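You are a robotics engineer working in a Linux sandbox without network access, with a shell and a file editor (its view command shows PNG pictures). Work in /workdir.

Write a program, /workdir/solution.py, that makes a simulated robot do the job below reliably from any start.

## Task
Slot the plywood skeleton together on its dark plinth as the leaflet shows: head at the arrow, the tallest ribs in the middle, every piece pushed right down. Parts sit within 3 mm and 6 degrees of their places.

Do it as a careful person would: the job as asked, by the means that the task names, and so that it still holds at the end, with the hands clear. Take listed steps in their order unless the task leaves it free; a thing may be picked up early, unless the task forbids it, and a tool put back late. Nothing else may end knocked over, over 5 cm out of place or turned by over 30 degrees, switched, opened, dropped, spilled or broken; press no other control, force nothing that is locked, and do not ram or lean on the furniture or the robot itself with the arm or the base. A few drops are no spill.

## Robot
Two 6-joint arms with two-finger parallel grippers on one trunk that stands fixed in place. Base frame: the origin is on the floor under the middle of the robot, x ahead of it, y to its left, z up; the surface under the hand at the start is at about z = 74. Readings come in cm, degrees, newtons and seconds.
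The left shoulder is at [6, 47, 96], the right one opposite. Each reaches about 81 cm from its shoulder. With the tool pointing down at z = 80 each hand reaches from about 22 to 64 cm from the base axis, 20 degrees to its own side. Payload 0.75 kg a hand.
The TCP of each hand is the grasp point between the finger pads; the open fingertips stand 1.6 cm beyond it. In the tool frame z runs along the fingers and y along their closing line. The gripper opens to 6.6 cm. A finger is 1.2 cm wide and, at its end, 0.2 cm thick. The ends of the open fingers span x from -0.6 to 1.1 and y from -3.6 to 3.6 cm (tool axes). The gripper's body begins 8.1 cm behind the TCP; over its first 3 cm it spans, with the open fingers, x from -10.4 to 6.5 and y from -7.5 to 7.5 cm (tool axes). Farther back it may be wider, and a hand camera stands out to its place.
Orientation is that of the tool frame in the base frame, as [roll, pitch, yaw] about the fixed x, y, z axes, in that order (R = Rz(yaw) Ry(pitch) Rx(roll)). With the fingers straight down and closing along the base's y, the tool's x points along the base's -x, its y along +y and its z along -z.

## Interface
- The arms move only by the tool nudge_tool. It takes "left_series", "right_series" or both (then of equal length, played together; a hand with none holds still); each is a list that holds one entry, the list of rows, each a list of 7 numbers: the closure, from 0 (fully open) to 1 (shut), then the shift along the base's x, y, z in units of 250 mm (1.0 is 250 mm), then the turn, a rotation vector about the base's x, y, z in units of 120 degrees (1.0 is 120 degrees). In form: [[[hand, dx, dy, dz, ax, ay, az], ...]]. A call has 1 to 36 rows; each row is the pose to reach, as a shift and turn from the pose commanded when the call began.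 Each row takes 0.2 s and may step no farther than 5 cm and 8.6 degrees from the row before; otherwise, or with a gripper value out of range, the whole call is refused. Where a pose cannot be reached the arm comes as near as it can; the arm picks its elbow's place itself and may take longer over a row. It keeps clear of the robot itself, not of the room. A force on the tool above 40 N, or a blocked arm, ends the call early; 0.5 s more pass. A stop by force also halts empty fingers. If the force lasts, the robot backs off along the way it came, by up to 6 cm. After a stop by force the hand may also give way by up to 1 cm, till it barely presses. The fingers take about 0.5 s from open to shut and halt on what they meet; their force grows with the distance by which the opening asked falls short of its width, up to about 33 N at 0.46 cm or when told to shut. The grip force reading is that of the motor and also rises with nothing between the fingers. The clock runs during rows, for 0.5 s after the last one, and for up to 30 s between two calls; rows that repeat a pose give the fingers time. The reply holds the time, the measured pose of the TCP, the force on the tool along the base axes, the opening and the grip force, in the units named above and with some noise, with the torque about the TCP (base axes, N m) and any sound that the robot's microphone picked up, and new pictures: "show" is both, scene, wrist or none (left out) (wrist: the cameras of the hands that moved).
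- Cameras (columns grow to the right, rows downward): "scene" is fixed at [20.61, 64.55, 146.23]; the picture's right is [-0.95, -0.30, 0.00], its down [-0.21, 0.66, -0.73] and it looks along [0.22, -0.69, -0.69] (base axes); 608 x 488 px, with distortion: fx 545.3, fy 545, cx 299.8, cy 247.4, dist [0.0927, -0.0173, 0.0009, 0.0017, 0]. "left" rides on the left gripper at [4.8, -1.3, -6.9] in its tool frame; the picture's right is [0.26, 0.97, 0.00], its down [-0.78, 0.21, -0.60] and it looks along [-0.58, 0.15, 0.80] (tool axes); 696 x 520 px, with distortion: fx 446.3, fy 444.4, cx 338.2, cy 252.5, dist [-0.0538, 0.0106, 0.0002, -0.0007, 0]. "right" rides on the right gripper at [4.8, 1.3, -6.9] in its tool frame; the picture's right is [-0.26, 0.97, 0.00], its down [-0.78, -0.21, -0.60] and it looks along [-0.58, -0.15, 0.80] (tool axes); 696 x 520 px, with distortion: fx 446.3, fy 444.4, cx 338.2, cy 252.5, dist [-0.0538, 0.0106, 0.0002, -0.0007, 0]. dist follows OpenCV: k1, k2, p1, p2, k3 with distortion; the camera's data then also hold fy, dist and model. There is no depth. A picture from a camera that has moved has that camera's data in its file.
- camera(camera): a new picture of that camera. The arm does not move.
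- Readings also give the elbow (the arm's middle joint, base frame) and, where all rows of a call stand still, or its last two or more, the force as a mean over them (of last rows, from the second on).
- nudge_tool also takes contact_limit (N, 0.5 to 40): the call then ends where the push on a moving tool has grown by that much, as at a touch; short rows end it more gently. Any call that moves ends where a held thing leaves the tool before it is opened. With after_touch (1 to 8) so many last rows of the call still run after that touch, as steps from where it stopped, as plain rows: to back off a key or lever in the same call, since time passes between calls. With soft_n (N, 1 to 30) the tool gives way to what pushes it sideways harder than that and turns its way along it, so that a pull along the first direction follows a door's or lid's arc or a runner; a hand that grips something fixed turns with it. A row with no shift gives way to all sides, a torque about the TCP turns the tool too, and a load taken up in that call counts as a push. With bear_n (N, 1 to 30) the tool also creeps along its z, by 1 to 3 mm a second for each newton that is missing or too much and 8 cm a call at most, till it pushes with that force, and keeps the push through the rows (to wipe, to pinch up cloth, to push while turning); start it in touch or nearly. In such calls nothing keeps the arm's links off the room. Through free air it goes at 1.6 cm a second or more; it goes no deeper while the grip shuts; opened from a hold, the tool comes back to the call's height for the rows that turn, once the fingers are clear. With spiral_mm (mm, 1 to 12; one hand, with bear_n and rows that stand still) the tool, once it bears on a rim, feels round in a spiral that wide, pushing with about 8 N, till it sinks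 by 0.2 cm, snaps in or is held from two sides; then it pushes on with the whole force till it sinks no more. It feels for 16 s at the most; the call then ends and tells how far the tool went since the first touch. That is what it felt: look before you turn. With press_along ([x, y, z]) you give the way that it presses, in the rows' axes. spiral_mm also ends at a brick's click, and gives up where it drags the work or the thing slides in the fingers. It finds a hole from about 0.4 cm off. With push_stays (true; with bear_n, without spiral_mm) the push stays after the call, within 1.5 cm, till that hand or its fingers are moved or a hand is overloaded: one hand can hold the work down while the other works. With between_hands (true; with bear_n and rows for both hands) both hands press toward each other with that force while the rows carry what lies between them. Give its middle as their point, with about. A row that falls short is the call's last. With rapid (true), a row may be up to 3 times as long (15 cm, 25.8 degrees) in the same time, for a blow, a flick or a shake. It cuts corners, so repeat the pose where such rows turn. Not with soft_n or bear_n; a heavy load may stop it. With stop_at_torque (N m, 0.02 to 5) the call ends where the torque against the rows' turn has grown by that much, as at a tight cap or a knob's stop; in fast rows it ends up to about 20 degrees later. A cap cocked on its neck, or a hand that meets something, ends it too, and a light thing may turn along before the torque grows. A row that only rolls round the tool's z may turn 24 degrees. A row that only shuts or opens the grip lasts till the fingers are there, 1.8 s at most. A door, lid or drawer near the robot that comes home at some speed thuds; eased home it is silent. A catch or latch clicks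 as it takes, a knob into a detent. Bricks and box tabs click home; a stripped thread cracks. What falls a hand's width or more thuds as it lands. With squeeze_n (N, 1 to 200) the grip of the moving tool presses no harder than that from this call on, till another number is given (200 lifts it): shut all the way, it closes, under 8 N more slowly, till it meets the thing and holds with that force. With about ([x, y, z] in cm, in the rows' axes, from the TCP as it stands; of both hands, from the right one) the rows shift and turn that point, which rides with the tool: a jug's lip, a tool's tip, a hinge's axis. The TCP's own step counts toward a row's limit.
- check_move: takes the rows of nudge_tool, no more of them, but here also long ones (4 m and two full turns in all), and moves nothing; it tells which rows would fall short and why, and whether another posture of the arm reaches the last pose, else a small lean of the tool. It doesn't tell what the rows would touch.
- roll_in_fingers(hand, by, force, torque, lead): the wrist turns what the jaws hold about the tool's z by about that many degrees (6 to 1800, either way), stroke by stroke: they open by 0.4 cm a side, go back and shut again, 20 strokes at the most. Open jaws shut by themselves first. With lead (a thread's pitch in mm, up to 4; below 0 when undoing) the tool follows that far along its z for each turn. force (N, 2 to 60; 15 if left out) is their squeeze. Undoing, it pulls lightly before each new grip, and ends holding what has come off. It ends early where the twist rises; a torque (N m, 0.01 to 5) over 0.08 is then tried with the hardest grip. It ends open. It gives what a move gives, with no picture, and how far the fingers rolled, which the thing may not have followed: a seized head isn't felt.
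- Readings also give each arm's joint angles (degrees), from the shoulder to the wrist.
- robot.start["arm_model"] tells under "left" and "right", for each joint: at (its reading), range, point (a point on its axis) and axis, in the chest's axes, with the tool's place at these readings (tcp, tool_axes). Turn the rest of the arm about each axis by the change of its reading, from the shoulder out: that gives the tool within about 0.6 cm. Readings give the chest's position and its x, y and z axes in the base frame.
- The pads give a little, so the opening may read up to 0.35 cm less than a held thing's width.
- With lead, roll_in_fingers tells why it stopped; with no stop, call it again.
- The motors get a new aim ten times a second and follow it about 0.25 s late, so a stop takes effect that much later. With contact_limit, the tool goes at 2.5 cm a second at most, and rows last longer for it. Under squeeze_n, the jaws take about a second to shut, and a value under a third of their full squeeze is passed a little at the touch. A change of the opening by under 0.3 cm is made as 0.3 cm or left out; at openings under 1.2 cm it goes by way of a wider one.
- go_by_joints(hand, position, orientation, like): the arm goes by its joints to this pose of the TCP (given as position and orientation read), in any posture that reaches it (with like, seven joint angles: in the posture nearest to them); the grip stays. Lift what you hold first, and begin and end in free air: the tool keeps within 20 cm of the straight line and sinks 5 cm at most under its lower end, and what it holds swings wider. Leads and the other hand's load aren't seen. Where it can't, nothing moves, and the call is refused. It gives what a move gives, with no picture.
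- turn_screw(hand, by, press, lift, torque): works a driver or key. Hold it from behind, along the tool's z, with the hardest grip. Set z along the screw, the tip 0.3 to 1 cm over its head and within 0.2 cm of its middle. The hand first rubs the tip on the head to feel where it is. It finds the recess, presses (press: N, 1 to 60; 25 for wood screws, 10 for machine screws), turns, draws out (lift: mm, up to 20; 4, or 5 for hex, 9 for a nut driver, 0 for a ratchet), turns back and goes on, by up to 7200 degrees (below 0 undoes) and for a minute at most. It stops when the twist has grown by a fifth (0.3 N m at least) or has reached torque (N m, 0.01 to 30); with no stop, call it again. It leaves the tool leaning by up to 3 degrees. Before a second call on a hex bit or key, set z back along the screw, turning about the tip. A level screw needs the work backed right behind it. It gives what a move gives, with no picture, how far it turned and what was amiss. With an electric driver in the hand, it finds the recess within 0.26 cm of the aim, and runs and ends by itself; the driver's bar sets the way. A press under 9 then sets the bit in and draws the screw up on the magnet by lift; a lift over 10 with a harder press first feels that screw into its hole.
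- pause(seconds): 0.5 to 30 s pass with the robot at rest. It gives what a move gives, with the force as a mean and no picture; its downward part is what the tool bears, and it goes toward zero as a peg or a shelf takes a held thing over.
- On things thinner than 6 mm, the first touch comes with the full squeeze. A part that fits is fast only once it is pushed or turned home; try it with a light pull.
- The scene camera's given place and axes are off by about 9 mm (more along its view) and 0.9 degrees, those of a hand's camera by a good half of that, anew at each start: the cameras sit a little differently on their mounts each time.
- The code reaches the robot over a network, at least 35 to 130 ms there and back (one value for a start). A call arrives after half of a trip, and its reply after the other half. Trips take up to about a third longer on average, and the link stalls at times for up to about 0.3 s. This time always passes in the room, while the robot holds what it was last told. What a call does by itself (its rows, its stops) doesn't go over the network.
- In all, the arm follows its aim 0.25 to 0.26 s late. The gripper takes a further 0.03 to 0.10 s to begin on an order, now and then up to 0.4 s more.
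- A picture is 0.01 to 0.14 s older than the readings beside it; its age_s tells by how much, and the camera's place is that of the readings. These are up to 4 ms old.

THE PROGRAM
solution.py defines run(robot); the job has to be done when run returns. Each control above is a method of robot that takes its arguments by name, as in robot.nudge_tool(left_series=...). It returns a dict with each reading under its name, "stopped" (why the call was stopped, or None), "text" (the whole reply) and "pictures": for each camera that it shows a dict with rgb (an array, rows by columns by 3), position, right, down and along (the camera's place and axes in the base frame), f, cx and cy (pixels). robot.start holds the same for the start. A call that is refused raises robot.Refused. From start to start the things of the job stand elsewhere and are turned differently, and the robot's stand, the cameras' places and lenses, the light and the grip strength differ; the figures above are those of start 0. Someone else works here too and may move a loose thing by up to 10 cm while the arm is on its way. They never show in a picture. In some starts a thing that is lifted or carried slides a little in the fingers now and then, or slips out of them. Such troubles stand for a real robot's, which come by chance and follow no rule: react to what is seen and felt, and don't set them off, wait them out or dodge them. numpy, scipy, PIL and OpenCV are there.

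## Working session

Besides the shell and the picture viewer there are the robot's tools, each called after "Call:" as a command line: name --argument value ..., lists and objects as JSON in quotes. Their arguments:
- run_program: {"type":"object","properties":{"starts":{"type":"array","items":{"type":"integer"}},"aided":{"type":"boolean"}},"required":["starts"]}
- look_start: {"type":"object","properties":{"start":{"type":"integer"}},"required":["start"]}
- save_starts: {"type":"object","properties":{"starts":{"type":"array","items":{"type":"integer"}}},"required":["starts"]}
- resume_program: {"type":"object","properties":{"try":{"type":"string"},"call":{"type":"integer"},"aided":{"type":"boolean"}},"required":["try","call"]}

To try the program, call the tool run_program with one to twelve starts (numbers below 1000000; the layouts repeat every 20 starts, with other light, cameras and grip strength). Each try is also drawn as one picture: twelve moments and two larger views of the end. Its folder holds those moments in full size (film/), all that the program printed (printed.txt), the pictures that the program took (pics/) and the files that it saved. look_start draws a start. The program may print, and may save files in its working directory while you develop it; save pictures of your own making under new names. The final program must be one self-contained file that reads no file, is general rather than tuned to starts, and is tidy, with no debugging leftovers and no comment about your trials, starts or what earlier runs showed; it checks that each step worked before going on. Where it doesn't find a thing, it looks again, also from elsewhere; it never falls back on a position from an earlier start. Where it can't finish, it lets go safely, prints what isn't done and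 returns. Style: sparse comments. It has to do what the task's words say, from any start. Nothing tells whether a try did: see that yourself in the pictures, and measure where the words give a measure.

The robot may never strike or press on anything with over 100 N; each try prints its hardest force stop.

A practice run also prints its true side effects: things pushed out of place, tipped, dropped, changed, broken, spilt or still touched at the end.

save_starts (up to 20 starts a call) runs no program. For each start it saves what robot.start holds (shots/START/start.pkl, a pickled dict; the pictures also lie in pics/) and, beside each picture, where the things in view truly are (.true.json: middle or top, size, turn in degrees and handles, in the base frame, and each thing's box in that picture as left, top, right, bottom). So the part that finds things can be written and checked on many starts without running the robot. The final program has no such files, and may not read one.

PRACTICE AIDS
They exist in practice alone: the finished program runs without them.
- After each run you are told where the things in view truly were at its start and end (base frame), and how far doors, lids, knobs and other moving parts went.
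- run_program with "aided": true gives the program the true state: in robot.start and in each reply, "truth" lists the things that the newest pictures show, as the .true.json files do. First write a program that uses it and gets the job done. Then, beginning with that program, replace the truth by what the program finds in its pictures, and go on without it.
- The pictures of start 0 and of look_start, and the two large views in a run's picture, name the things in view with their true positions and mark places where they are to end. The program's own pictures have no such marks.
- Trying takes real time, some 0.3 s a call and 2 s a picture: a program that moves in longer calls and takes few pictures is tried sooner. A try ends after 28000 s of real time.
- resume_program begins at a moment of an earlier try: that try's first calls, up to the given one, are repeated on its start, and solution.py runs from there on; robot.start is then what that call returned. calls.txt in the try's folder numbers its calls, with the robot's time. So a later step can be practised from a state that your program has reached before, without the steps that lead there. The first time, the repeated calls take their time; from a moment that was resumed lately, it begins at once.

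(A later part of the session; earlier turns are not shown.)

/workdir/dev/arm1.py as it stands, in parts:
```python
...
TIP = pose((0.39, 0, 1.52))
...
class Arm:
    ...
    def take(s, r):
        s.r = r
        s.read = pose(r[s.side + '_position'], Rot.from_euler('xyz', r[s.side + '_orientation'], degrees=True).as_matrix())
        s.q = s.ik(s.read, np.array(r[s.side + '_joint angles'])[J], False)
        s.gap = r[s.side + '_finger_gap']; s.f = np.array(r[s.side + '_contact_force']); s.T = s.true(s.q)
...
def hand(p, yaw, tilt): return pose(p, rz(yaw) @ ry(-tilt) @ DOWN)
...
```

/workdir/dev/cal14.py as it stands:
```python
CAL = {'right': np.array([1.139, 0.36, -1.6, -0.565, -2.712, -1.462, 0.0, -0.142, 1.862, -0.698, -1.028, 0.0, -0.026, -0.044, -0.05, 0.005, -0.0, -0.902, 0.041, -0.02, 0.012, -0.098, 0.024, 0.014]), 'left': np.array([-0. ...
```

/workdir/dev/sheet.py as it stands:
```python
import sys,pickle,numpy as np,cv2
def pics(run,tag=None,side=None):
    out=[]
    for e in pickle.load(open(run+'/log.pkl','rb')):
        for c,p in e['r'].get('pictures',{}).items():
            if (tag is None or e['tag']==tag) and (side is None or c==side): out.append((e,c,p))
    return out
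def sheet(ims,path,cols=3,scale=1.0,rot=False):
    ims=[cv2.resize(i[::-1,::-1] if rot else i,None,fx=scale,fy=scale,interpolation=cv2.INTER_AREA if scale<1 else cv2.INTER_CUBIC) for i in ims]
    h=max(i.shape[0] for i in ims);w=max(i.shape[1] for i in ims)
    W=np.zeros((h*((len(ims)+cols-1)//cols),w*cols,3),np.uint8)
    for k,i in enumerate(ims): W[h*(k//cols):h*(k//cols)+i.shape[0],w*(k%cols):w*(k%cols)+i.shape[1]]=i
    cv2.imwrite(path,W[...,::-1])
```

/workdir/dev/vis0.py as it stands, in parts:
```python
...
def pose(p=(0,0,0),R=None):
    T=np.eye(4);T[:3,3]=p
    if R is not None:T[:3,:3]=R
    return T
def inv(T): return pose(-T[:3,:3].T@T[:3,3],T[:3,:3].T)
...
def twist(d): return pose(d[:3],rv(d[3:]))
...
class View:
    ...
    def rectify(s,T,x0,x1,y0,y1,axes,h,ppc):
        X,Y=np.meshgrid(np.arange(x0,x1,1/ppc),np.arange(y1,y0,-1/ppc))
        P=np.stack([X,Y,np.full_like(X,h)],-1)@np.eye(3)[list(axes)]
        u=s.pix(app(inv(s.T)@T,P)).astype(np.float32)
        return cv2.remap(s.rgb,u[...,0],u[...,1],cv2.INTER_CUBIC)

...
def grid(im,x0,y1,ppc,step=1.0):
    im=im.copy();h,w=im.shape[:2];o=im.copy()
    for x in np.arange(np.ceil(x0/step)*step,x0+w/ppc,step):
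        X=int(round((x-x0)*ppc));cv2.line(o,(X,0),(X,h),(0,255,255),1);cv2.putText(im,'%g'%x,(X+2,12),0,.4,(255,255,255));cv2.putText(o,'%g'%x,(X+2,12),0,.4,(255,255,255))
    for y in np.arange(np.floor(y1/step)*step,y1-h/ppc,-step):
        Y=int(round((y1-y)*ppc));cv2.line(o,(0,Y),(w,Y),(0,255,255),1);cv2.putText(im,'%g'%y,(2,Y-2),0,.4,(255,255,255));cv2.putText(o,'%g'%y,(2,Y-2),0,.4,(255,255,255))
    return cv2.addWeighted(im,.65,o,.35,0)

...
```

```bash
cd /workdir; cat dev/e5.py; cat dev/fingerfit.py; cat runs/007_start14/printed.txt | cut -c1-250 | head -120
```

```text
def truth(A, names):
    r = A.look('truth', 'scene')
    print([(t['name'], t['centre'], t['yaw'], t['tilt']) for t in r['truth'] if t['name'] in names])
def run(robot):
    L, R = Arm(robot, 'left', CAL['left']), Arm(robot, 'right', CAL['right'])
    try:
        L.go(hand((40, 22, 99), -90, 40), tol=1, tag='park')
        def show(tag, z, tilt):
            R.go(hand((40, -4, z), 0, tilt), tol=.5, tag='show'); R.look(tag + '_own')
            for p, yaw, tilt in (((40, 3, 94), -90, 42), ((36, 4, 93.5), -60, 45), ((42, 5, 92), -95, 55)):
                L.go(hand(p, yaw, tilt), tol=1, tag='obs'); L.look(tag)
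            L.go(hand((40, 14, 97), -90, 45), tol=1, tag='obs')
        def pick(A, T, w, tag):
            z = T[2, 3]
            A.jaws(w); A.go(up(T, 93 - z), tol=.3, tag='over'); A.go(up(T, 3), tol=.2, tag='near'); A.go(T, tol=.1, tag='at')
            A.look(tag + '_pre'); A.jaws(0); print('gap', A.gap, A.err(T))
            A.line(up(T, 3), step=.6, tag='lift'); A.line(up(T, 93 - z), tag='lift'); print('gap', A.gap)
        T = hand((34.4, -10.5, 79.4), 0, 15)
        pick(R, T, 2.0, 'legs'); show('legs', 94, 15)
        T = hand((47.9, -13.1, 80.6), 0, 15)
        R.go(up(T, 5), tol=.3, tag='over'); R.go(up(T, .8), tol=.05, tag='near'); R.look('legs_in')
        L.go(hand((44, 2, 88), -85, 35), tol=1, tag='obs'); L.look('legs_in')
        r = R.play([R.qc] * 3, 'spiral', bear_n=10, spiral_mm=5, press_along=[0, 0, -1]); print(r['text'][-600:]); print(R.err(T))
        L.look('legs_in'); truth(L, ['pair of legs', 'dark plinth'])
        R.jaws(2.0); R.line(up(R.T, 12)); L.look('legs_in'); truth(L, ['pair of legs', 'dark plinth'])
        L.go(hand((40, 14, 97), -90, 45), tol=1, tag='obs')
        for k, (y, z) in enumerate(((-17.7, 84), (-28.5, 82.5), (-24.9, 81))):
            T = hand((34.45, y, z), 90, 5); pick(R, T, 3.0, 'rib')
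            D = hand((44 + 3 * k, -22 - 5 * k, z - .4), 90, 5)
            R.line(up(D, 93 - z)); R.go(D, tol=.3, tag='drop'); R.jaws(3); R.line(up(D, 96 - z))
        for k, (tag, y, z) in enumerate((('tail', -21.3, 77.5), ('skull', -32.1, 77.0))):
            T = hand((34.5, y, z), 0, 15); pick(R, T, 2.0, tag); show(tag, 92, 15)
            R.line(up(T, 15)); R.go(up(T, 2), tol=.1, tag='back'); R.line(T, step=.3, tag='back'); print(R.f, R.err(T)); R.jaws(2.0); R.line(up(T, 17))
        truth(L, ['tail bone', 'skull half'])
        R.jaws(6.6); R.go(hand((34, -18, 97), 15, 40), tol=1, tag='obs')
        T = pose((58.85, 8.0, 77.3), rz(-6) @ ry(-10) @ rz(-90) @ ry(-42) @ DOWN)
        L.jaws(2.4); L.go(up(T, 12), tol=.3, tag='over'); L.go(up(T, 3), tol=.2, tag='near'); L.go(T, tol=.1, tag='at')
        L.look('bb_pre'); L.jaws(0); print('gap', L.gap, L.err(T)); L.look('bb_pre'); truth(L, ['backbone', 'grooved holder'])
        L.line(pose((-.3, 0, 3)) @ T, step=.6, tag='lift'); L.line(pose((-3, 0, 14)) @ T, tag='lift'); truth(L, ['backbone', 'grooved holder'])
        L.go(hand((52, 8, 90), -90, 42), tol=.5, tag='show'); L.look('bb_own')
        for p, yaw, tilt in (((42, -10, 92), 15, 50), ((42, -3, 92), 15, 50), ((38, 1, 93), 25, 50), ((33, -4, 97), 30, 45)):
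            R.go(hand(p, yaw, tilt), tol=1, tag='obs'); R.look('bb')
        R.go(hand((34, -14, 96), 15, 50), tol=1, tag='obs'); L.go(hand((52, 4, 90), -90, 42), tol=.5, tag='show')
        R.go(hand((40, 4, 92), 45, 50), tol=1, tag='obs'); R.look('bb'); truth(L, ['backbone', 'grooved holder'])
    finally:
        save()
import sys; sys.path.insert(0,'dev')
from sheet import *; from vis0 import *
from scipy.optimize import least_squares
np.set_printoptions(precision=3,suppress=True,linewidth=150)
def tool(r,s): return pose(r[s+'_position'],Rot.from_euler('xyz',r[s+'_orientation'],degrees=True).as_matrix())
obs=[];cams={}
def add(key,r,s):
    v=View(r['pictures'][s]);cams.setdefault(key,inv(tool(r,s))@v.T0);obs.append(dict(key=key,v=v,gap=r[s+'_finger_gap'],s=s))
for e,c,p in pics('runs/004_start14','grip'):
    if e['r'][c+'_finger_gap']>.5: add((14,c),e['r'],c)
for n in range(20):
    st=pickle.load(open(f'shots/{n}/start.pkl','rb'))
    for c in('left','right'): add((n,c),st,c)
for c in('left','right'):
    M=np.mean([cams[k] for k in cams if k[1]==c],0);M[:3,:3]=Rot.from_matrix(M[:3,:3]).as_matrix();print(c,untwist(M),M)
    for k in cams:
        if k[1]==c:cams[k]=M
keys=list(cams)
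def lines(g):
    A=np.array([g[0],g[1],g[2]]);B=np.array([g[3],g[4],g[5]]);A2=A+[0,.15,0]
    return [(np.array([g[6],g[7],1.5]),np.array([g[8],g[9],-1.5])),(A,B),(B,np.array([g[10],g[11],-2.5]))]
g=np.array([.85,0,1.6,-.35,0,1.6,.85,.2,1.6,1.2,-1.3,0]);g0=g.copy()
def proj(o,d,P,sg):
    P=(P+[0,o['gap']/2,0])*[1,sg,1];return o['v'].pix(app(inv(cams[o['key']]@twist(d)),P))
def res(o,d,g):
    out=[]
    for sg,li,pts in o['pts']:
        a,b=proj(o,d,np.array(lines(g)[li]),sg);t=(b-a)/np.linalg.norm(b-a);out.append((pts-a)@[-t[1],t[0]])
    return np.concatenate(out)
def measure(o,d,g,R):
    o['pts']=[];v=o['v']
    for sg in(-1,1):
        for li,L in enumerate(lines(g)):
            a,b=proj(o,d,np.array(L),sg);t=(b-a)/np.linalg.norm(b-a);N=np.array([-t[1],t[0]])
            cen=proj(o,d,np.array([[.3,.3,0.3]]),sg)[0]
            if (cen-a)@N>0:N=-N
            u=a+(b-a)*np.linspace(.2,.8,6)[:,None] if li==1 else a+(b-a)*np.linspace(.04,1,30)[:,None]
            u=u[(u>8).all(1)&(u<(688,512)).all(1)]
            p=v.profile(u,np.tile(N,(len(u),1)),R+1).mean(2);G=np.log(p[:,2:]+8)-np.log(p[:,:-2]+8);G*=p[:,:-2]<60
            G2=p[:,2:]-p[:,:-2]
            i=G[:,1:-1].argmax(1);r=np.arange(len(u))
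            i=np.clip(i-1+np.stack([G2[r,i],G2[r,i+1],G2[r,i+2]],1).argmax(1),0,2*R)
            x,y,z=G2[r,i],G2[r,i+1],G2[r,i+2]
            off=i-R+np.clip(.5*(x-z)/np.minimum(x-2*y+z,-1e-6),-.6,.6)
            o['pts'].append((sg,li,(u+off[:,None]*N)[y>8]))
SIG=np.array([.3,.3,.3,.35,.35,.35])
D={k:np.zeros(6) for k in keys}
def solve(ob,ks,geo=True,fs=1):
    global g
    def f(x):
        gg=x[:12] if geo else g;dd=dict(zip(ks,x[12:].reshape(-1,6)))
        r=np.concatenate([res(o,dd[o['key']],gg) for o in ob]);r=r/np.sqrt(1+np.abs(r)/fs)
        return np.r_[r,(x[12:].reshape(-1,6)/SIG).ravel(),(x[:12]-g0)/.5]
    r=least_squares(f,np.r_[g,np.concatenate([D[k] for k in ks])],max_nfev=12)
    if geo:g=r.x[:12]
    for k,d in zip(ks,r.x[12:].reshape(-1,6)):D[k]=d
for R in(40,30,20,10,5,3):
    for o in obs[:8]:measure(o,D[o['key']],g,R)
    solve(obs[:8],keys[:2],fs=R/10);print(R,g,[np.median(np.abs(res(o,D[o['key']],g))).round(2) for o in obs[:8]])
for o in obs[8:]:
    if o['key'][0]==14: measure(o,D[o['key']],g,3);continue
    for R in(45,30,15,6,3): measure(o,D[o['key']],g,R);solve([o],[o['key']],False,fs=R/10)
for it in range(2):
    for o in obs:measure(o,D[o['key']],g,3)
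    solve(obs,keys);print(g)
print(np.array([np.median(np.abs(res(o,D[o['key']],g))) for o in obs]))
X=np.array([D[k] for k in keys]);print(X.mean(0),X.std(0));print(keys[:2],X[:2])
park left 1 [ 0.45 -0.11  0.25 -0.05 -2.19  0.2 ]
over right 2 [ 0.12  0.11  0.29  0.27  0.04 -0.17]
near right 4 [ 0.01 -0.05 -0.13 -0.21  0.05 -0.1 ]
at right 4 [ 0.03  0.03  0.    0.36 -0.24  0.13]
gap 0.54 [-0.03 -0.05 -0.1   0.36  0.04  0.33]
gap 0.54
show right 1 [-0.2   0.08 -0.07 -0.34  0.26 -0.19]
obs left 1 [ 0.18 -0.09  1.11 -0.68 -0.96  0.58]
obs left 1 [-0.22  0.44 -0.75  1.09  1.07  1.07]
obs left 2 [-0.07  0.05  0.19 -0.87 -0.33  0.28]
obs left 2 [ 0.35 -0.3  -0.23 -0.02  0.21  0.2 ]
over right 1 [ 0.09 -0.1  -0.18 -0.54  0.14 -0.01]
near right 1 [-0.01 -0.04 -0.05 -0.06  0.   -0.04]
obs left 1 [ 0.33 -0.05  0.49  0.05 -0.63 -0.32]
spiral None
w: [22.3, 32.41, 117.4]
right_position: [48.4, -14.5, 81.51]
right_orientation: [179.9, 14.3, 176.8]
right_contact_force: [-6.0, -4.0, 9.3]
right_mean force: [0.88, 1.38, 11.05]
right_moment: [0.41, -0.28, -0.04]
right_finger_gap: 0.61
right_grasp_force: 23.8
right_joint angles: [41.1, 39.2, 0.0, 79.9, -12.6, 51.1, 51.3]
right_elbow: [23.8, -31.51, 115.5]
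right joints allow a turn about the tool's z of: [120.0, -220.0]
the right tool went since the first touch: [0.34, -0.89, -0.23]
chest position: [0.01, 0.01, 95.99]
chest axes: [[1.0, 0.0, 0.0001], [0.0, 1.0, -0.0001], [-0.0001, 0.0001, 1.0]]
[-0.46  0.65  0.55 -1.43  1.5   0.67]
[('dark plinth', [47.9, -4.1, 74.7], -90.0, 0), ('pair of legs', [34.2, 5.7, 78.0], -92.0, 0), ('pair of legs', [48.4, -13.6, 78.9], -93.0, 6)]
[('dark plinth', [47.9, -4.1, 74.7], -90.0, 0), ('pair of legs', [34.2, 5.7, 78.0], -92.0, 0), ('pair of legs', [48.0, -17.3, 75.2], 90.0, 104)]
obs left 1 [-0.47  0.09 -0.49 -0.34  0.23 -0.02]
over right 3 [-0.03 -0.01  0.06  0.23 -0.32 -0.08]
near right 2 [ 0.07 -0.    0.3   0.05 -0.24  0.02]
at right 2 [ 0.09 -0.04  0.06 -0.28 -0.09 -0.01]
gap 1.28 [ 0.    0.05  0.13 -0.38  0.02  0.09]
gap 1.28
drop right 5 [-0.11  0.05 -0.13  0.13  0.17 -0.15]
over right 2 [-0.1  -0.04 -0.15 -0.16  0.2  -0.09]
near right 1 [-0.07  0.08 -0.22 -0.24  0.54  0.11]
at right 6 [ 0.04  0.09  0.14  0.09 -0.27 -0.1 ]
gap 1.28 [-0.08  0.05 -0.01  0.19 -0.08 -0.08]
gap 1.28
drop right 6 [ 0.28 -0.1  -0.35 -0.22  0.22 -0.07]
over right 2 [ 0.15 -0.05  0.06  0.07  0.18  0.22]
near right 2 [-0.07 -0.09  0.24 -0.12 -0.03 -0.15]
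at right 1 [ 0.01 -0.02  0.06  0.03 -0.36 -0.1 ]
gap 1.34 [ 0.02  0.01  0.17  0.12 -0.36 -0.11]
gap 1.34
drop right 3 [ 0.06  0.04 -0.15 -0.07  0.2   0.11]
over right 2 [ 0.13  0.08  0.13  0.6  -0.79  0.45]
near right 2 [-0.07 -0.05  0.14 -0.29  0.16 -0.2 ]
at right 5 [-0.08 -0.06 -0.12  0.13  0.22  0.  ]
gap 0.51 [-0.14 -0.26 -0.35 -0.24  0.43 -0.09]
gap 0.51
show right 1 [ 0.25  0.24 -0.66 -0.39 -0.08  0.07]
obs left 1 [ 0.3  -0.5   0.18  0.35 -0.1   0.49]
obs left 1 [ 0.13  0.77 -0.81  1.71  0.79  0.85]
obs left 1 [ 0.43 -0.87  1.39 -4.31 -2.66 -0.11]
obs left 1 [-0.25  0.09 -0.58  0.59  0.53  0.74]
back right 2 [-0.03  0.08  0.08 -0.07  0.2   0.16]
[ 0.   1.8 11. ] [-0.13 -0.12 -0.17 -0.25  0.14  0.11]
over right 1 [-0.02  0.15 -0.19  0.43  0.59  0.26]
near right 2 [ 0.08  0.11  0.36  0.26 -0.38 -0.1 ]
at right 3 [ 0.04  0.06  0.11  0.09 -0.14 -0.15]
gap 0.51 [ 0.08  0.14  0.12  0.2  -0.31 -0.22]
gap 0.51
show right 2 [ 0.07 -0.11 -0.05 -0.41 -0.38  0.28]
obs left 1 [ 0.48 -0.34  0.03  0.25 -0.08 -0.12]
obs left 1 [-0.17  0.79 -0.59  1.62  0.72  1.07]
obs left 2 [-0.01 -0.04  0.16 -0.73 -0.05  0.38]
obs left 1 [-0.35  0.27 -0.47  1.31  0.64  0.41]
back right 6 [ 0.02 -0.06 -0.09 -0.11  0.16  0.1 ]
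[-3.1 -1.5 20.9] [-0.51 -0.15 -0.73 -0.42  0.97 -0.18]
[('tail bone', [35.0, 27.3, 76.5], -92.0, 0), ('tail bone', [34.5, -21.7, 76.5], -90.0, 0), ('skull half', [34.7, 20.1, 76.3], -2.0, 0)]
obs right 1 [ 0.29  0.38 -0.37 -0.76 -0.56  0.95]
over left 2 [-0.14  0.07  0.06 -0.03 -0.12 -0.12]
near left 2 [ 0.15 -0.11  0.38 -0.26 -0.32 -0.21]
at left 1 [ 0.    0.    0.02 -0.17 -0.11  0.02]
gap 0.54 [-0.07  0.15 -0.19  0.18  0.02  0.03]
[('backbone', [58.5, 5.3, 77.2], -97.0, 9)]
[('backbone', [55.5, 5.5, 91.3], -96.0, 10)]
show left 1 [-0.16 -0.05 -0.17 -0.13  0.12  0.39]
obs right 1 [-0.07 -0.58  0.14  0.25  0.02 -0.02]
obs right 1 [-0.18  0.01  0.31 -0.43  0.07  0.03]
obs right 1 [ 0.25  0.08 -0.23  0.71  0.24  0.25]
obs right 1 [-0.06 -0.27 -0.58 -1.27  0.62 -0.13]
obs right 1 [ 0.27  0.15  0.22 -0.18 -0.64  0.29]
show left 1 [ 0.34 -0.18  0.13  0.34 -0.33 -0.08]
obs right 1 [-0.23  0.68 -0.3   1.03  1.31  0.02]
[('backbone', [51.7, 1.6, 89.6], -90.0, 1)]
```

```bash
cd /workdir; cat > tmp/v1.py <<'E'
import sys; sys.path.insert(0,'dev')
from sheet import *
run='runs/007_start14'
for tag in ('legs','legs_in','tail','skull','bb'):
    P=[p for t in (tag+'_pre',tag+'_own',tag) for p in pics(run,t)]
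    print(tag,[(e['tag'],c) for e,c,p in P])
    sheet([p['rgb'] for e,c,p in P],f'tmp/{tag}.png',3,0.75 if len(P)<7 else .6)
E
python tmp/v1.py; ls runs/007_start14 runs/007_start14/film; cat shots/14/pics/000_scene.true.json | head -c 2500
```

```text
legs [('legs_pre', 'right'), ('legs_own', 'right'), ('legs', 'left'), ('legs', 'left'), ('legs', 'left')]
legs_in [('legs_in', 'right'), ('legs_in', 'left'), ('legs_in', 'left'), ('legs_in', 'left')]
tail [('tail_pre', 'right'), ('tail_own', 'right'), ('tail', 'left'), ('tail', 'left'), ('tail', 'left')]
skull [('skull_pre', 'right'), ('skull_own', 'right'), ('skull', 'left'), ('skull', 'left'), ('skull', 'left')]
bb [('bb_pre', 'left'), ('bb_pre', 'left'), ('bb_own', 'left'), ('bb', 'right'), ('bb', 'right'), ('bb', 'right'), ('bb', 'right'), ('bb', 'right')]
runs/007_start14:
calls.txt
film
film.png
log.pkl
pics
printed.txt
solution.py

runs/007_start14/film:
00_0s.png
01_19s.png
02_36s.png
03_66s.png
04_86s.png
05_101s.png
06_121s.png
07_146s.png
08_175s.png
09_219s.png
10_234s.png
11_250s.png
{"time_s": 0.0, "things": [{"name": "dark plinth", "centre": [47.9, -4.1, 74.7], "size": [22.4, 10.8, 1.4], "yaw": -90.0, "tilt": 0, "foot_top_z": [74.0, 75.4], "box": [197, 158, 292, 239]}, {"name": "pair of legs", "centre": [34.2, 5.7, 78.0], "size": [0.6, 9.4, 7.1], "yaw": -92.0, "tilt": 0, "foot_top_z": [74.5, 81.6], "box": [231, 248, 251, 285]}, {"name": "pair of legs", "centre": [34.4, -10.5, 78.0], "size": [0.6, 9.4, 7.1], "yaw": -90.0, "tilt": 0, "foot_top_z": [74.5, 81.6], "box": [290, 216, 312, 249]}, {"name": "backbone", "centre": [58.6, 5.4, 77.0], "size": [33.2, 0.6, 5.5], "yaw": -96.0, "tilt": 0, "foot_top_z": [74.3, 79.8], "box": [119, 151, 258, 202]}, {"name": "shortest rib", "centre": [34.8, 23.7, 78.0], "size":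 [0.6, 5.6, 7.0], "yaw": -92.0, "tilt": 0, "foot_top_z": [74.5, 81.5], "box": [160, 294, 173, 308]}, {"name": "short rib", "centre": [34.5, -24.9, 78.9], "size": [0.6, 5.6, 8.8], "yaw": -90.0, "tilt": 0, "foot_top_z": [74.5, 83.3]}, {"name": "tall rib", "centre": [34.4, 12.9, 79.8], "size": [0.6, 5.6, 10.6], "yaw": -92.0, "tilt": 0, "foot_top_z": [74.5, 85.1], "box": [202, 269, 219, 291]}, {"name": "tallest rib", "centre": [35.1, 30.9, 80.7], "size": [0.6, 5.6, 12.4], "yaw": -92.0, "tilt": 0, "foot_top_z": [74.5, 86.9], "box": [130, 312, 146, 330]}, {"name": "tallest rib", "centre": [34.4, -17.7, 80.7], "size": [0.6, 5.6, 12.4], "yaw": -90.0, "tilt": 0, "foot_top_z": [74.5, 86.9], "box": [320, 202, 334, 227]}, {"name": "tall rib", "centre": [34.5, -28.5, 79.8], "size": [0.6, 5.6, 10.6], "yaw": -90.0, "tilt": 0, "foot_top_z": [74.5, 85.1]}, {"name": "short rib", "centre": [34.6, 16.5, 78.9], "size": [0.6, 5.6, 8.8], "yaw": -92.0, "tilt": 0, "foot_top_z": [74.5, 83.3], "box": [190, 276, 205, 299]}, {"name": "shortest rib", "centre": [34.3, 9.3, 78.0], "size": [0.6, 5.6, 7.0], "yaw": -92.0, "tilt": 0, "foot_top_z": [74.5, 81.5], "box": [219, 262, 233, 284]}, {"name": "tail bone", "centre": [35.0, 27.3, 76.5], "size": [0.6, 4.2, 4.1], "yaw": -92.0, "tilt": 0, "foot_top_z": [74.5, 78.6], "box": [148, 304, 160, 319]}, {"name": "tail bone", "centre": [34.5, -21.3, 76.5], "size": [0.6, 4.2, 4.1], "yaw": -90.0, "tilt": 0, "foot_top_z": [74.5, 78.6], "box": [334, 201, 345, 217]}, {"name": "neck crosspiece", "centre": [34.4, -14.1, 75.9], "size": [0.6, 5.0, 2.8], "yaw": -90.0, "tilt": 0, "foot_top_z": [74.5, 77.3]}, {"name": "skull half", "centre": [34.7, 20.1, 76.3], "size": [6.5, 0.6, 3.6], "yaw": -2.0, "tilt": 0, "foot_top_z": [74.5, 78.1],
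```

View /workdir/tmp/legs.png

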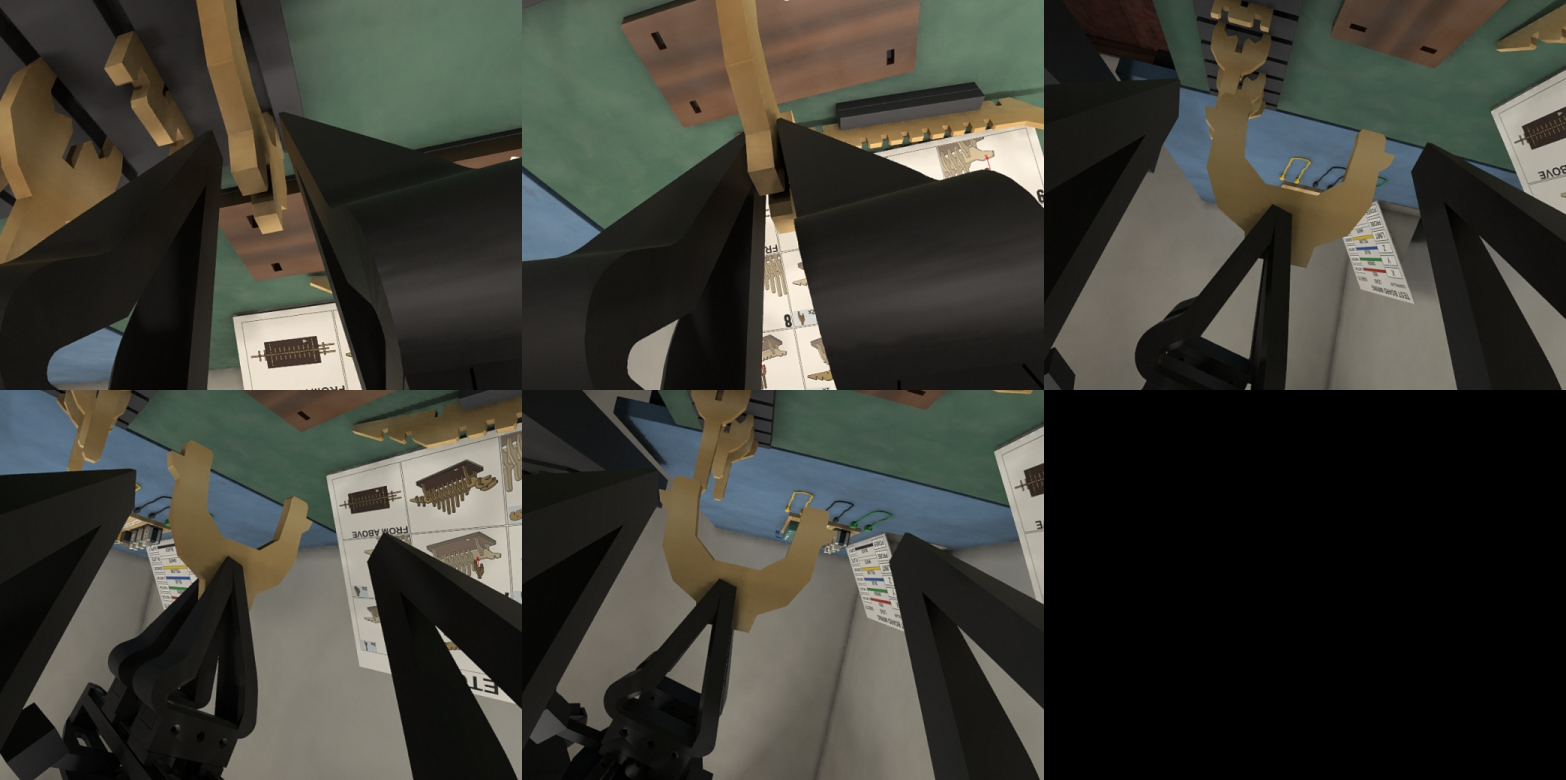

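View /workdir/tmp/legs_in.png

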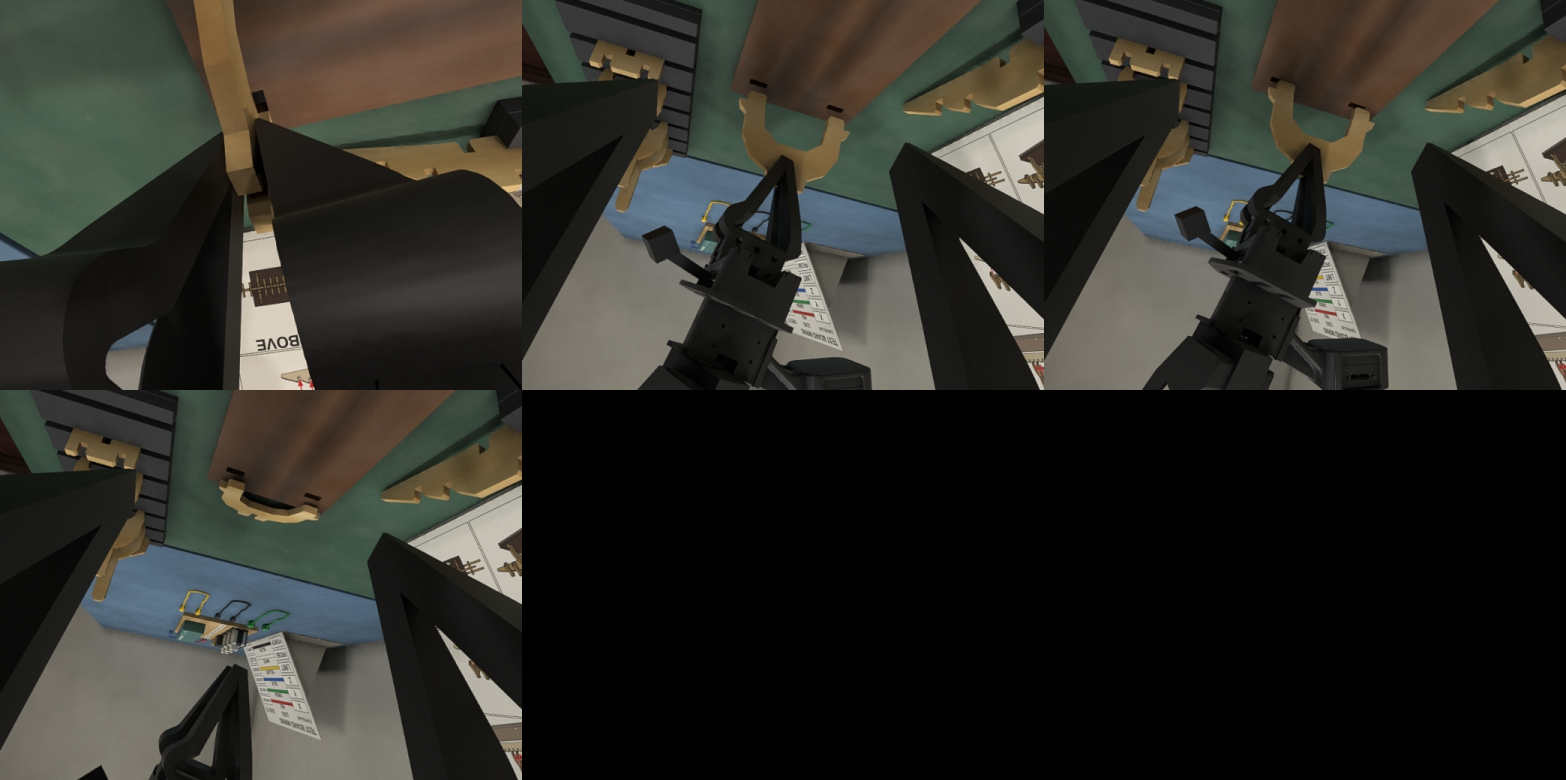

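View /workdir/tmp/bb.png

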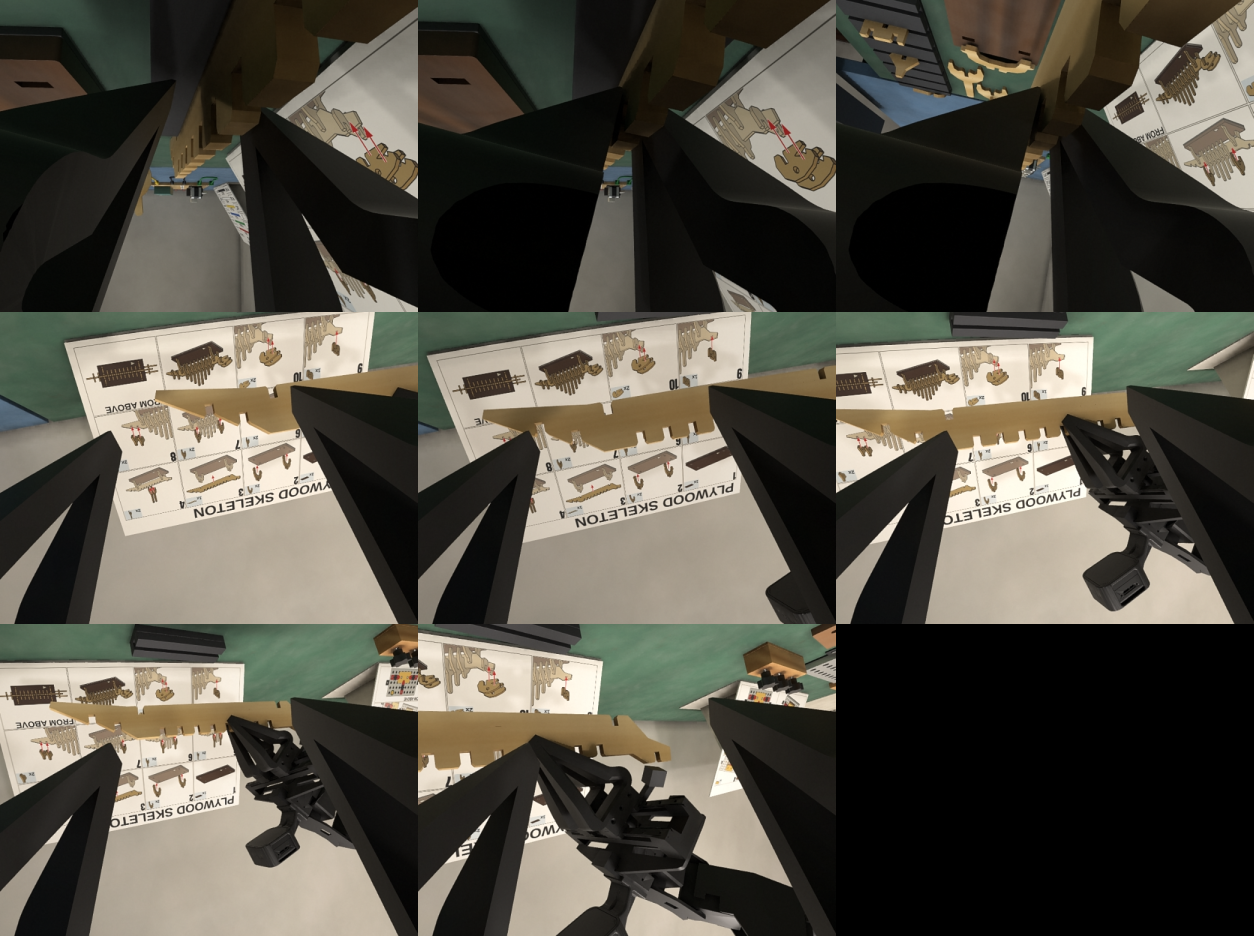

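View /workdir/tmp/skull.png

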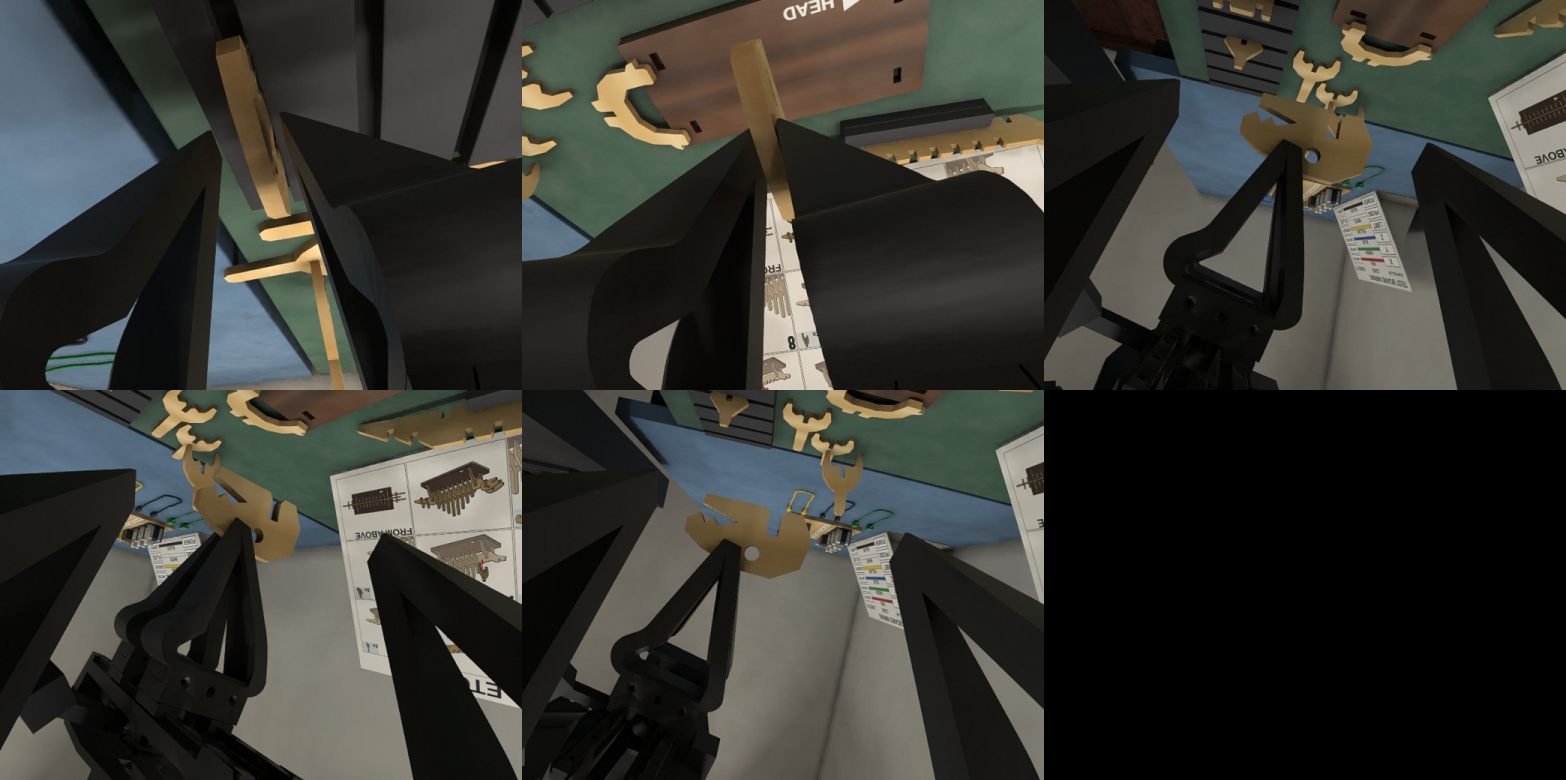

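View /workdir/tmp/tail.png

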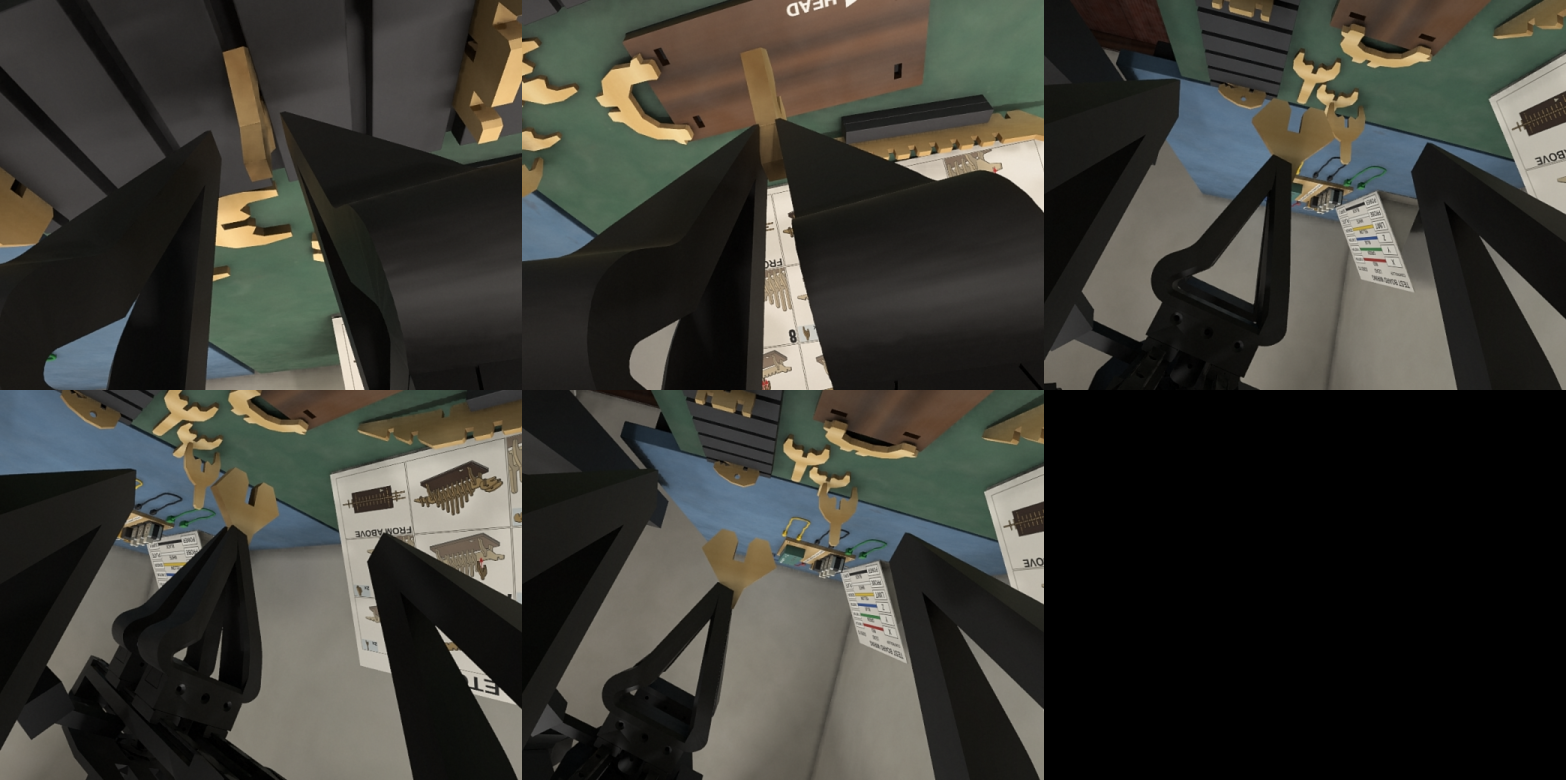

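```bash
cd /workdir; cat dev/kinfit0.py dev/kin.py; cat dev/e4.py; grep -a "truly\|end:" runs/007_start14/printed.txt | head
```

```text
import sys; sys.path.insert(0,'dev')
from sheet import *; from models0 import *; from kin import *
from scipy.optimize import least_squares
np.set_printoptions(precision=2,suppress=True,linewidth=150)
def tool(r,s): return pose(r[s+'_position'],Rot.from_euler('xyz',r[s+'_orientation'],degrees=True).as_matrix())
P=pics('runs/004_start14','view');st=pickle.load(open('shots/14/start.pkl','rb'))
pl=plinth();T=pose((47.9,-4.1,74),rz(-90));Ts=pickle.load(open('tmp/T14.pkl','rb'))
mount={'right':[0.063,0.089,-0.219,-0.418,-0.213,0.057],'left':[-0.071,0.202,0.666,-0.079,-0.228,-0.173]}
out={}
for s,ks in(('right',[0,1,2,3,5,6,11,12,13]),('left',[16,17,18,20,21,22,26,27,28])):
    K=Kin(st,s);D=[]
    for k in ks:
        e,c,p=P[k];v=View(p);v.T=Ts[k];fit_cam(v,[(pl,T)],[0],Rs=(3,3),sig=(9,9,9,30,30,30))
        Tt=tool(e['r'],s);q=K.ik(Tt[:3,3],Tt[:3,:3],np.array(e['r'][s+'_joint angles'])[J])[0]
        D.append((q,inv(Tt)@v.T0@twist(mount[s]),v.T,np.linalg.cholesky(np.linalg.inv(v.cov*.1+np.diag([.02]*3+[.05]*3)**2)).T))
    def pred(x,q,M):
        p,R,Jm,Pt=K.fk(q);g=-Jm[2]/40
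        p,R,_,_=K.fk(q+x[:6]+x[6:12]*g);return twist(x[12:18])@pose(p,R)@M@twist(x[18:24])
    for name,sg in(('offs',[3]*6+[1e-3]*6+[.05,.05,.05,.01,.01,.3]+[.05]*6),('offs+sag',[3]*6+[2]*6+[.05,.05,.05,.01,.01,.3]+[.05]*6),('all',[3]*6+[2]*6+[.5]*6+[.5]*6)):
        f=lambda x:np.r_[np.concatenate([L@untwist(inv(Tm)@pred(x,q,M)) for q,M,Tm,L in D]),x/sg]
        r=least_squares(f,np.zeros(24));print(s,name,round(2*r.cost,1),r.x)
        if name=='offs+sag':out[s]=r.x;print(np.array([untwist(inv(Tm)@pred(r.x,q,M)) for q,M,Tm,L in D]))
pickle.dump(out,open('tmp/kin14.pkl','wb'))
import numpy as np, pickle
from scipy.spatial.transform import Rotation as Rot
J=[0,1,3,4,5,6]
class Kin:
    def __init__(s, start, side):
        m=start['arm_model'][side]
        C=np.array(start['chest axes']).T; c=np.array(start['chest position'])
        s.q0=np.array(m['at'])[J]; s.lim=np.array(m['range'])[J]
        s.pt=np.array(m['point'])[J]@C.T+c; a=np.array(m['axis'])[J]@C.T
        s.ax=a/np.linalg.norm(a,axis=1)[:,None]
        s.p0=C@np.array(m['tcp'])+c; s.R0=Rot.from_matrix(C@np.array(m['tool_axes']).T).as_matrix()
    def fk(s,q):
        R=np.eye(3);t=np.zeros(3);A=[];P=[]
        for a,p,d in zip(s.ax,s.pt,np.radians(q-s.q0)):
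            A.append(R@a);P.append(R@p+t)
            r=Rot.from_rotvec(a*d).as_matrix()
            t=t+R@(p-r@p);R=R@r
        p=R@s.p0+t;A=np.array(A);P=np.array(P)
        return p,R@s.R0,np.vstack([np.cross(A,p-P).T,A.T]),P
    def ik(s,p,R,q):
        q=q.copy()
        for i in range(100):
            a,B,Jm,_=s.fk(q)
            e=np.r_[p-a,20*Rot.from_matrix(R@B.T).as_rotvec()]
            if np.linalg.norm(e)<1e-3:break
            Jm=Jm*np.array([1,1,1,20,20,20])[:,None]
            d=np.degrees(np.linalg.solve(Jm.T@Jm+0.5*np.eye(6),Jm.T@e))
            q=np.clip(q+d*min(1,10/np.abs(d).max()),s.lim[:,0],s.lim[:,1])
        return q,np.linalg.norm(e)
def run(robot):
    L, R = Arm(robot, 'left', CAL['left']), Arm(robot, 'right', CAL['right'])
    try:
        L.go(hand((40, 22, 99), -90, 40), tol=1, tag='park')
        R.go(hand((34, -14, 97), 90, 10), tol=1, tag='park')
        def show(tag, z):
            R.go(hand((40, -4, z), 90, 10), tol=.5, tag='show'); R.look(tag + '_own')
            for p, yaw, tilt in (((40, 2, 94.5), -90, 45), ((36, 3, 94), -60, 50), ((43, 3, 93), -100, 60)):
                L.go(hand(p, yaw, tilt), tol=1, tag='obs'); L.look(tag)
            L.go(hand((40, 10, 96), -90, 45), tol=1, tag='obs'); L.look(tag + '_far')
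        k = 0
        for tag, y, z, w, tilt, zs in (('legs', -10.5, 80.8, 4.2, 0, 93), ('tallest', -17.7, 84.0, 3.0, 10, 94), ('neck', -14.1, 76.5, 6.4, 0, 91), ('tail', -21.3, 77.7, 2.6, 0, 91)):
            T = hand((34.45, y, z), 90, tilt)
            R.jaws(w); R.go(up(T, 92 - z), tol=.3, tag='over'); R.go(up(T, 3), tol=.1, tag='near'); R.go(T, tol=.1, tag='at')
            R.look(tag + '_pre'); R.jaws(0); print('gap', R.gap, R.r['right_grasp_force'], R.err(T))
            R.line(up(T, 3), step=.6, tag='lift'); print(R.f); R.line(up(T, 96 - z), tag='lift'); print('gap', R.gap)
            show(tag, zs)
            D = hand((44 + 5 * (k // 2), -24 - 10 * (k % 2), z - .2), 90, tilt); k += 1
            R.line(up(D, 96 - z)); R.go(D, tol=.3, tag='drop'); R.jaws(w); R.line(up(D, 96 - z))
        R.jaws(2.0)
        T = hand((34.5, -32.1, 77.0), 0, 0)
        R.go(up(T, 19), tol=.3, tag='over'); R.go(up(T, 3), tol=.1, tag='near'); R.go(T, tol=.1, tag='at')
        R.look('skull_pre'); R.jaws(0); print('gap', R.gap, R.err(T)); R.line(up(T, 3), step=.6, tag='lift'); R.line(up(T, 19), tag='lift')
        R.go(hand((40, -4, 92), 0, 15), tol=.5, tag='show'); R.look('skull_own')
        for p, yaw, tilt in (((40, 3, 93), -90, 55), ((36, 4, 93), -60, 55), ((40, 12, 96), -90, 45)):
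            L.go(hand(p, yaw, tilt), tol=1, tag='obs'); L.look('skull')
        R.line(hand((44, -30, 96), 0, 0)); R.go(hand((52, -40, 77), 0, 0), tol=.3); R.jaws(3); R.line(hand((44, -30, 96), 0, 0))
        T = hand((58.6 + .105 * 1, 6.4, 77.3), -96, 25)
        L.jaws(2.4); L.go(up(T, 15), tol=.3, tag='over'); L.go(up(T, 3), tol=.1, tag='near'); L.go(T, tol=.1, tag='at')
        L.look('bb_pre'); L.jaws(0); print('gap', L.gap, L.err(T)); L.line(up(T, 3), step=.6, tag='lift'); L.line(up(T, 15), tag='lift')
        R.jaws(6.6)
        L.go(hand((50, 8, 92), -90, 25), tol=.5, tag='show'); L.look('bb_own')
        for p, yaw, tilt in (((41, -8, 93), 15, 55), ((41, -2, 93), 15, 55), ((38, 2, 94), 25, 50), ((33, -4, 97), 30, 45)):
            R.go(hand(p, yaw, tilt), tol=1, tag='obs'); R.look('bb')
        R.go(hand((36, -12, 96), 15, 55), tol=1, tag='obs'); L.go(hand((50, 22, 92), -90, 25), tol=.5, tag='show')
        L.go(hand((42, 8, 93), -40, 10), tol=.5, tag='show'); R.look('bb')
        L.look('end', 'scene')
    finally:
        save()
```

```bash
cd /workdir; cat > dev/off.py <<'E'
import sys; sys.path.insert(0,'dev')
from sheet import *; from vis0 import *
exec(open('dev/arm1.py').read()); exec(open('dev/cal14.py').read())
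class Rb: start=pickle.load(open('shots/14/start.pkl','rb'))
ARM={s:Arm(Rb,s,CAL[s]) for s in('left','right')}
mount={'right':[0.063,0.089,-0.219,-0.418,-0.213,0.057],'left':[-0.071,0.202,0.666,-0.079,-0.228,-0.173]}
def tool(r,s): return pose(r[s+'_position'],Rot.from_euler('xyz',r[s+'_orientation'],degrees=True).as_matrix())
def shots(run,tag):
    out=[];last=Rb.start
    for e in pickle.load(open(run+'/log.pkl','rb')):
        if 'left_position' in e['r']: last=e['r']
        if e['tag']==tag:
            for c,p in e['r'].get('pictures',{}).items():
                if c=='scene':continue
                v=View(p);H={}
                for s in ARM: ARM[s].take(last);H[s]=ARM[s].T.copy()
                v.T=H[c]@inv(TIP)@inv(tool(last,c))@v.T0@twist(mount[c])@twist(CAL[c][18:]);v.H=H;v.side=c;out.append(v)
    return out
E
cat > tmp/v2.py <<'E'
import sys; sys.path.insert(0,'dev')
from off import *
def rect_part(run,tag,G,P0,box,ks,ppc,side='right',h=0.3):
    ims=[]
    for k in ks:
        v=shots(run,tag)[k];T=v.H[side]@inv(G)@P0
        ims.append(grid(v.rectify(T,*box,(0,2,1),h,ppc),box[0],box[3],ppc))
    return ims
ims=rect_part('runs/007_start14','legs',hand((34.4,-10.5,79.4),0,15),pose((34.4,-10.5,74.5)),(-5.5,5.5,-1,8),[0,2],70)
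sheet(ims,'tmp/a.png',2)
ims=rect_part('runs/007_start14','tail',hand((34.5,-21.3,77.5),0,15),pose((34.4,-21.3,74.5)),(-3.9,3.9,-1,5),[0,2],100)
ims+=rect_part('runs/007_start14','skull',hand((34.5,-32.1,77.0),0,15),pose((34.5,-32.1,74.5)),(-3.9,3.9,-1,5),[0,2],100)
sheet(ims,'tmp/b.png',2)
E
python tmp/v2.py
```

```text
(no output)
```

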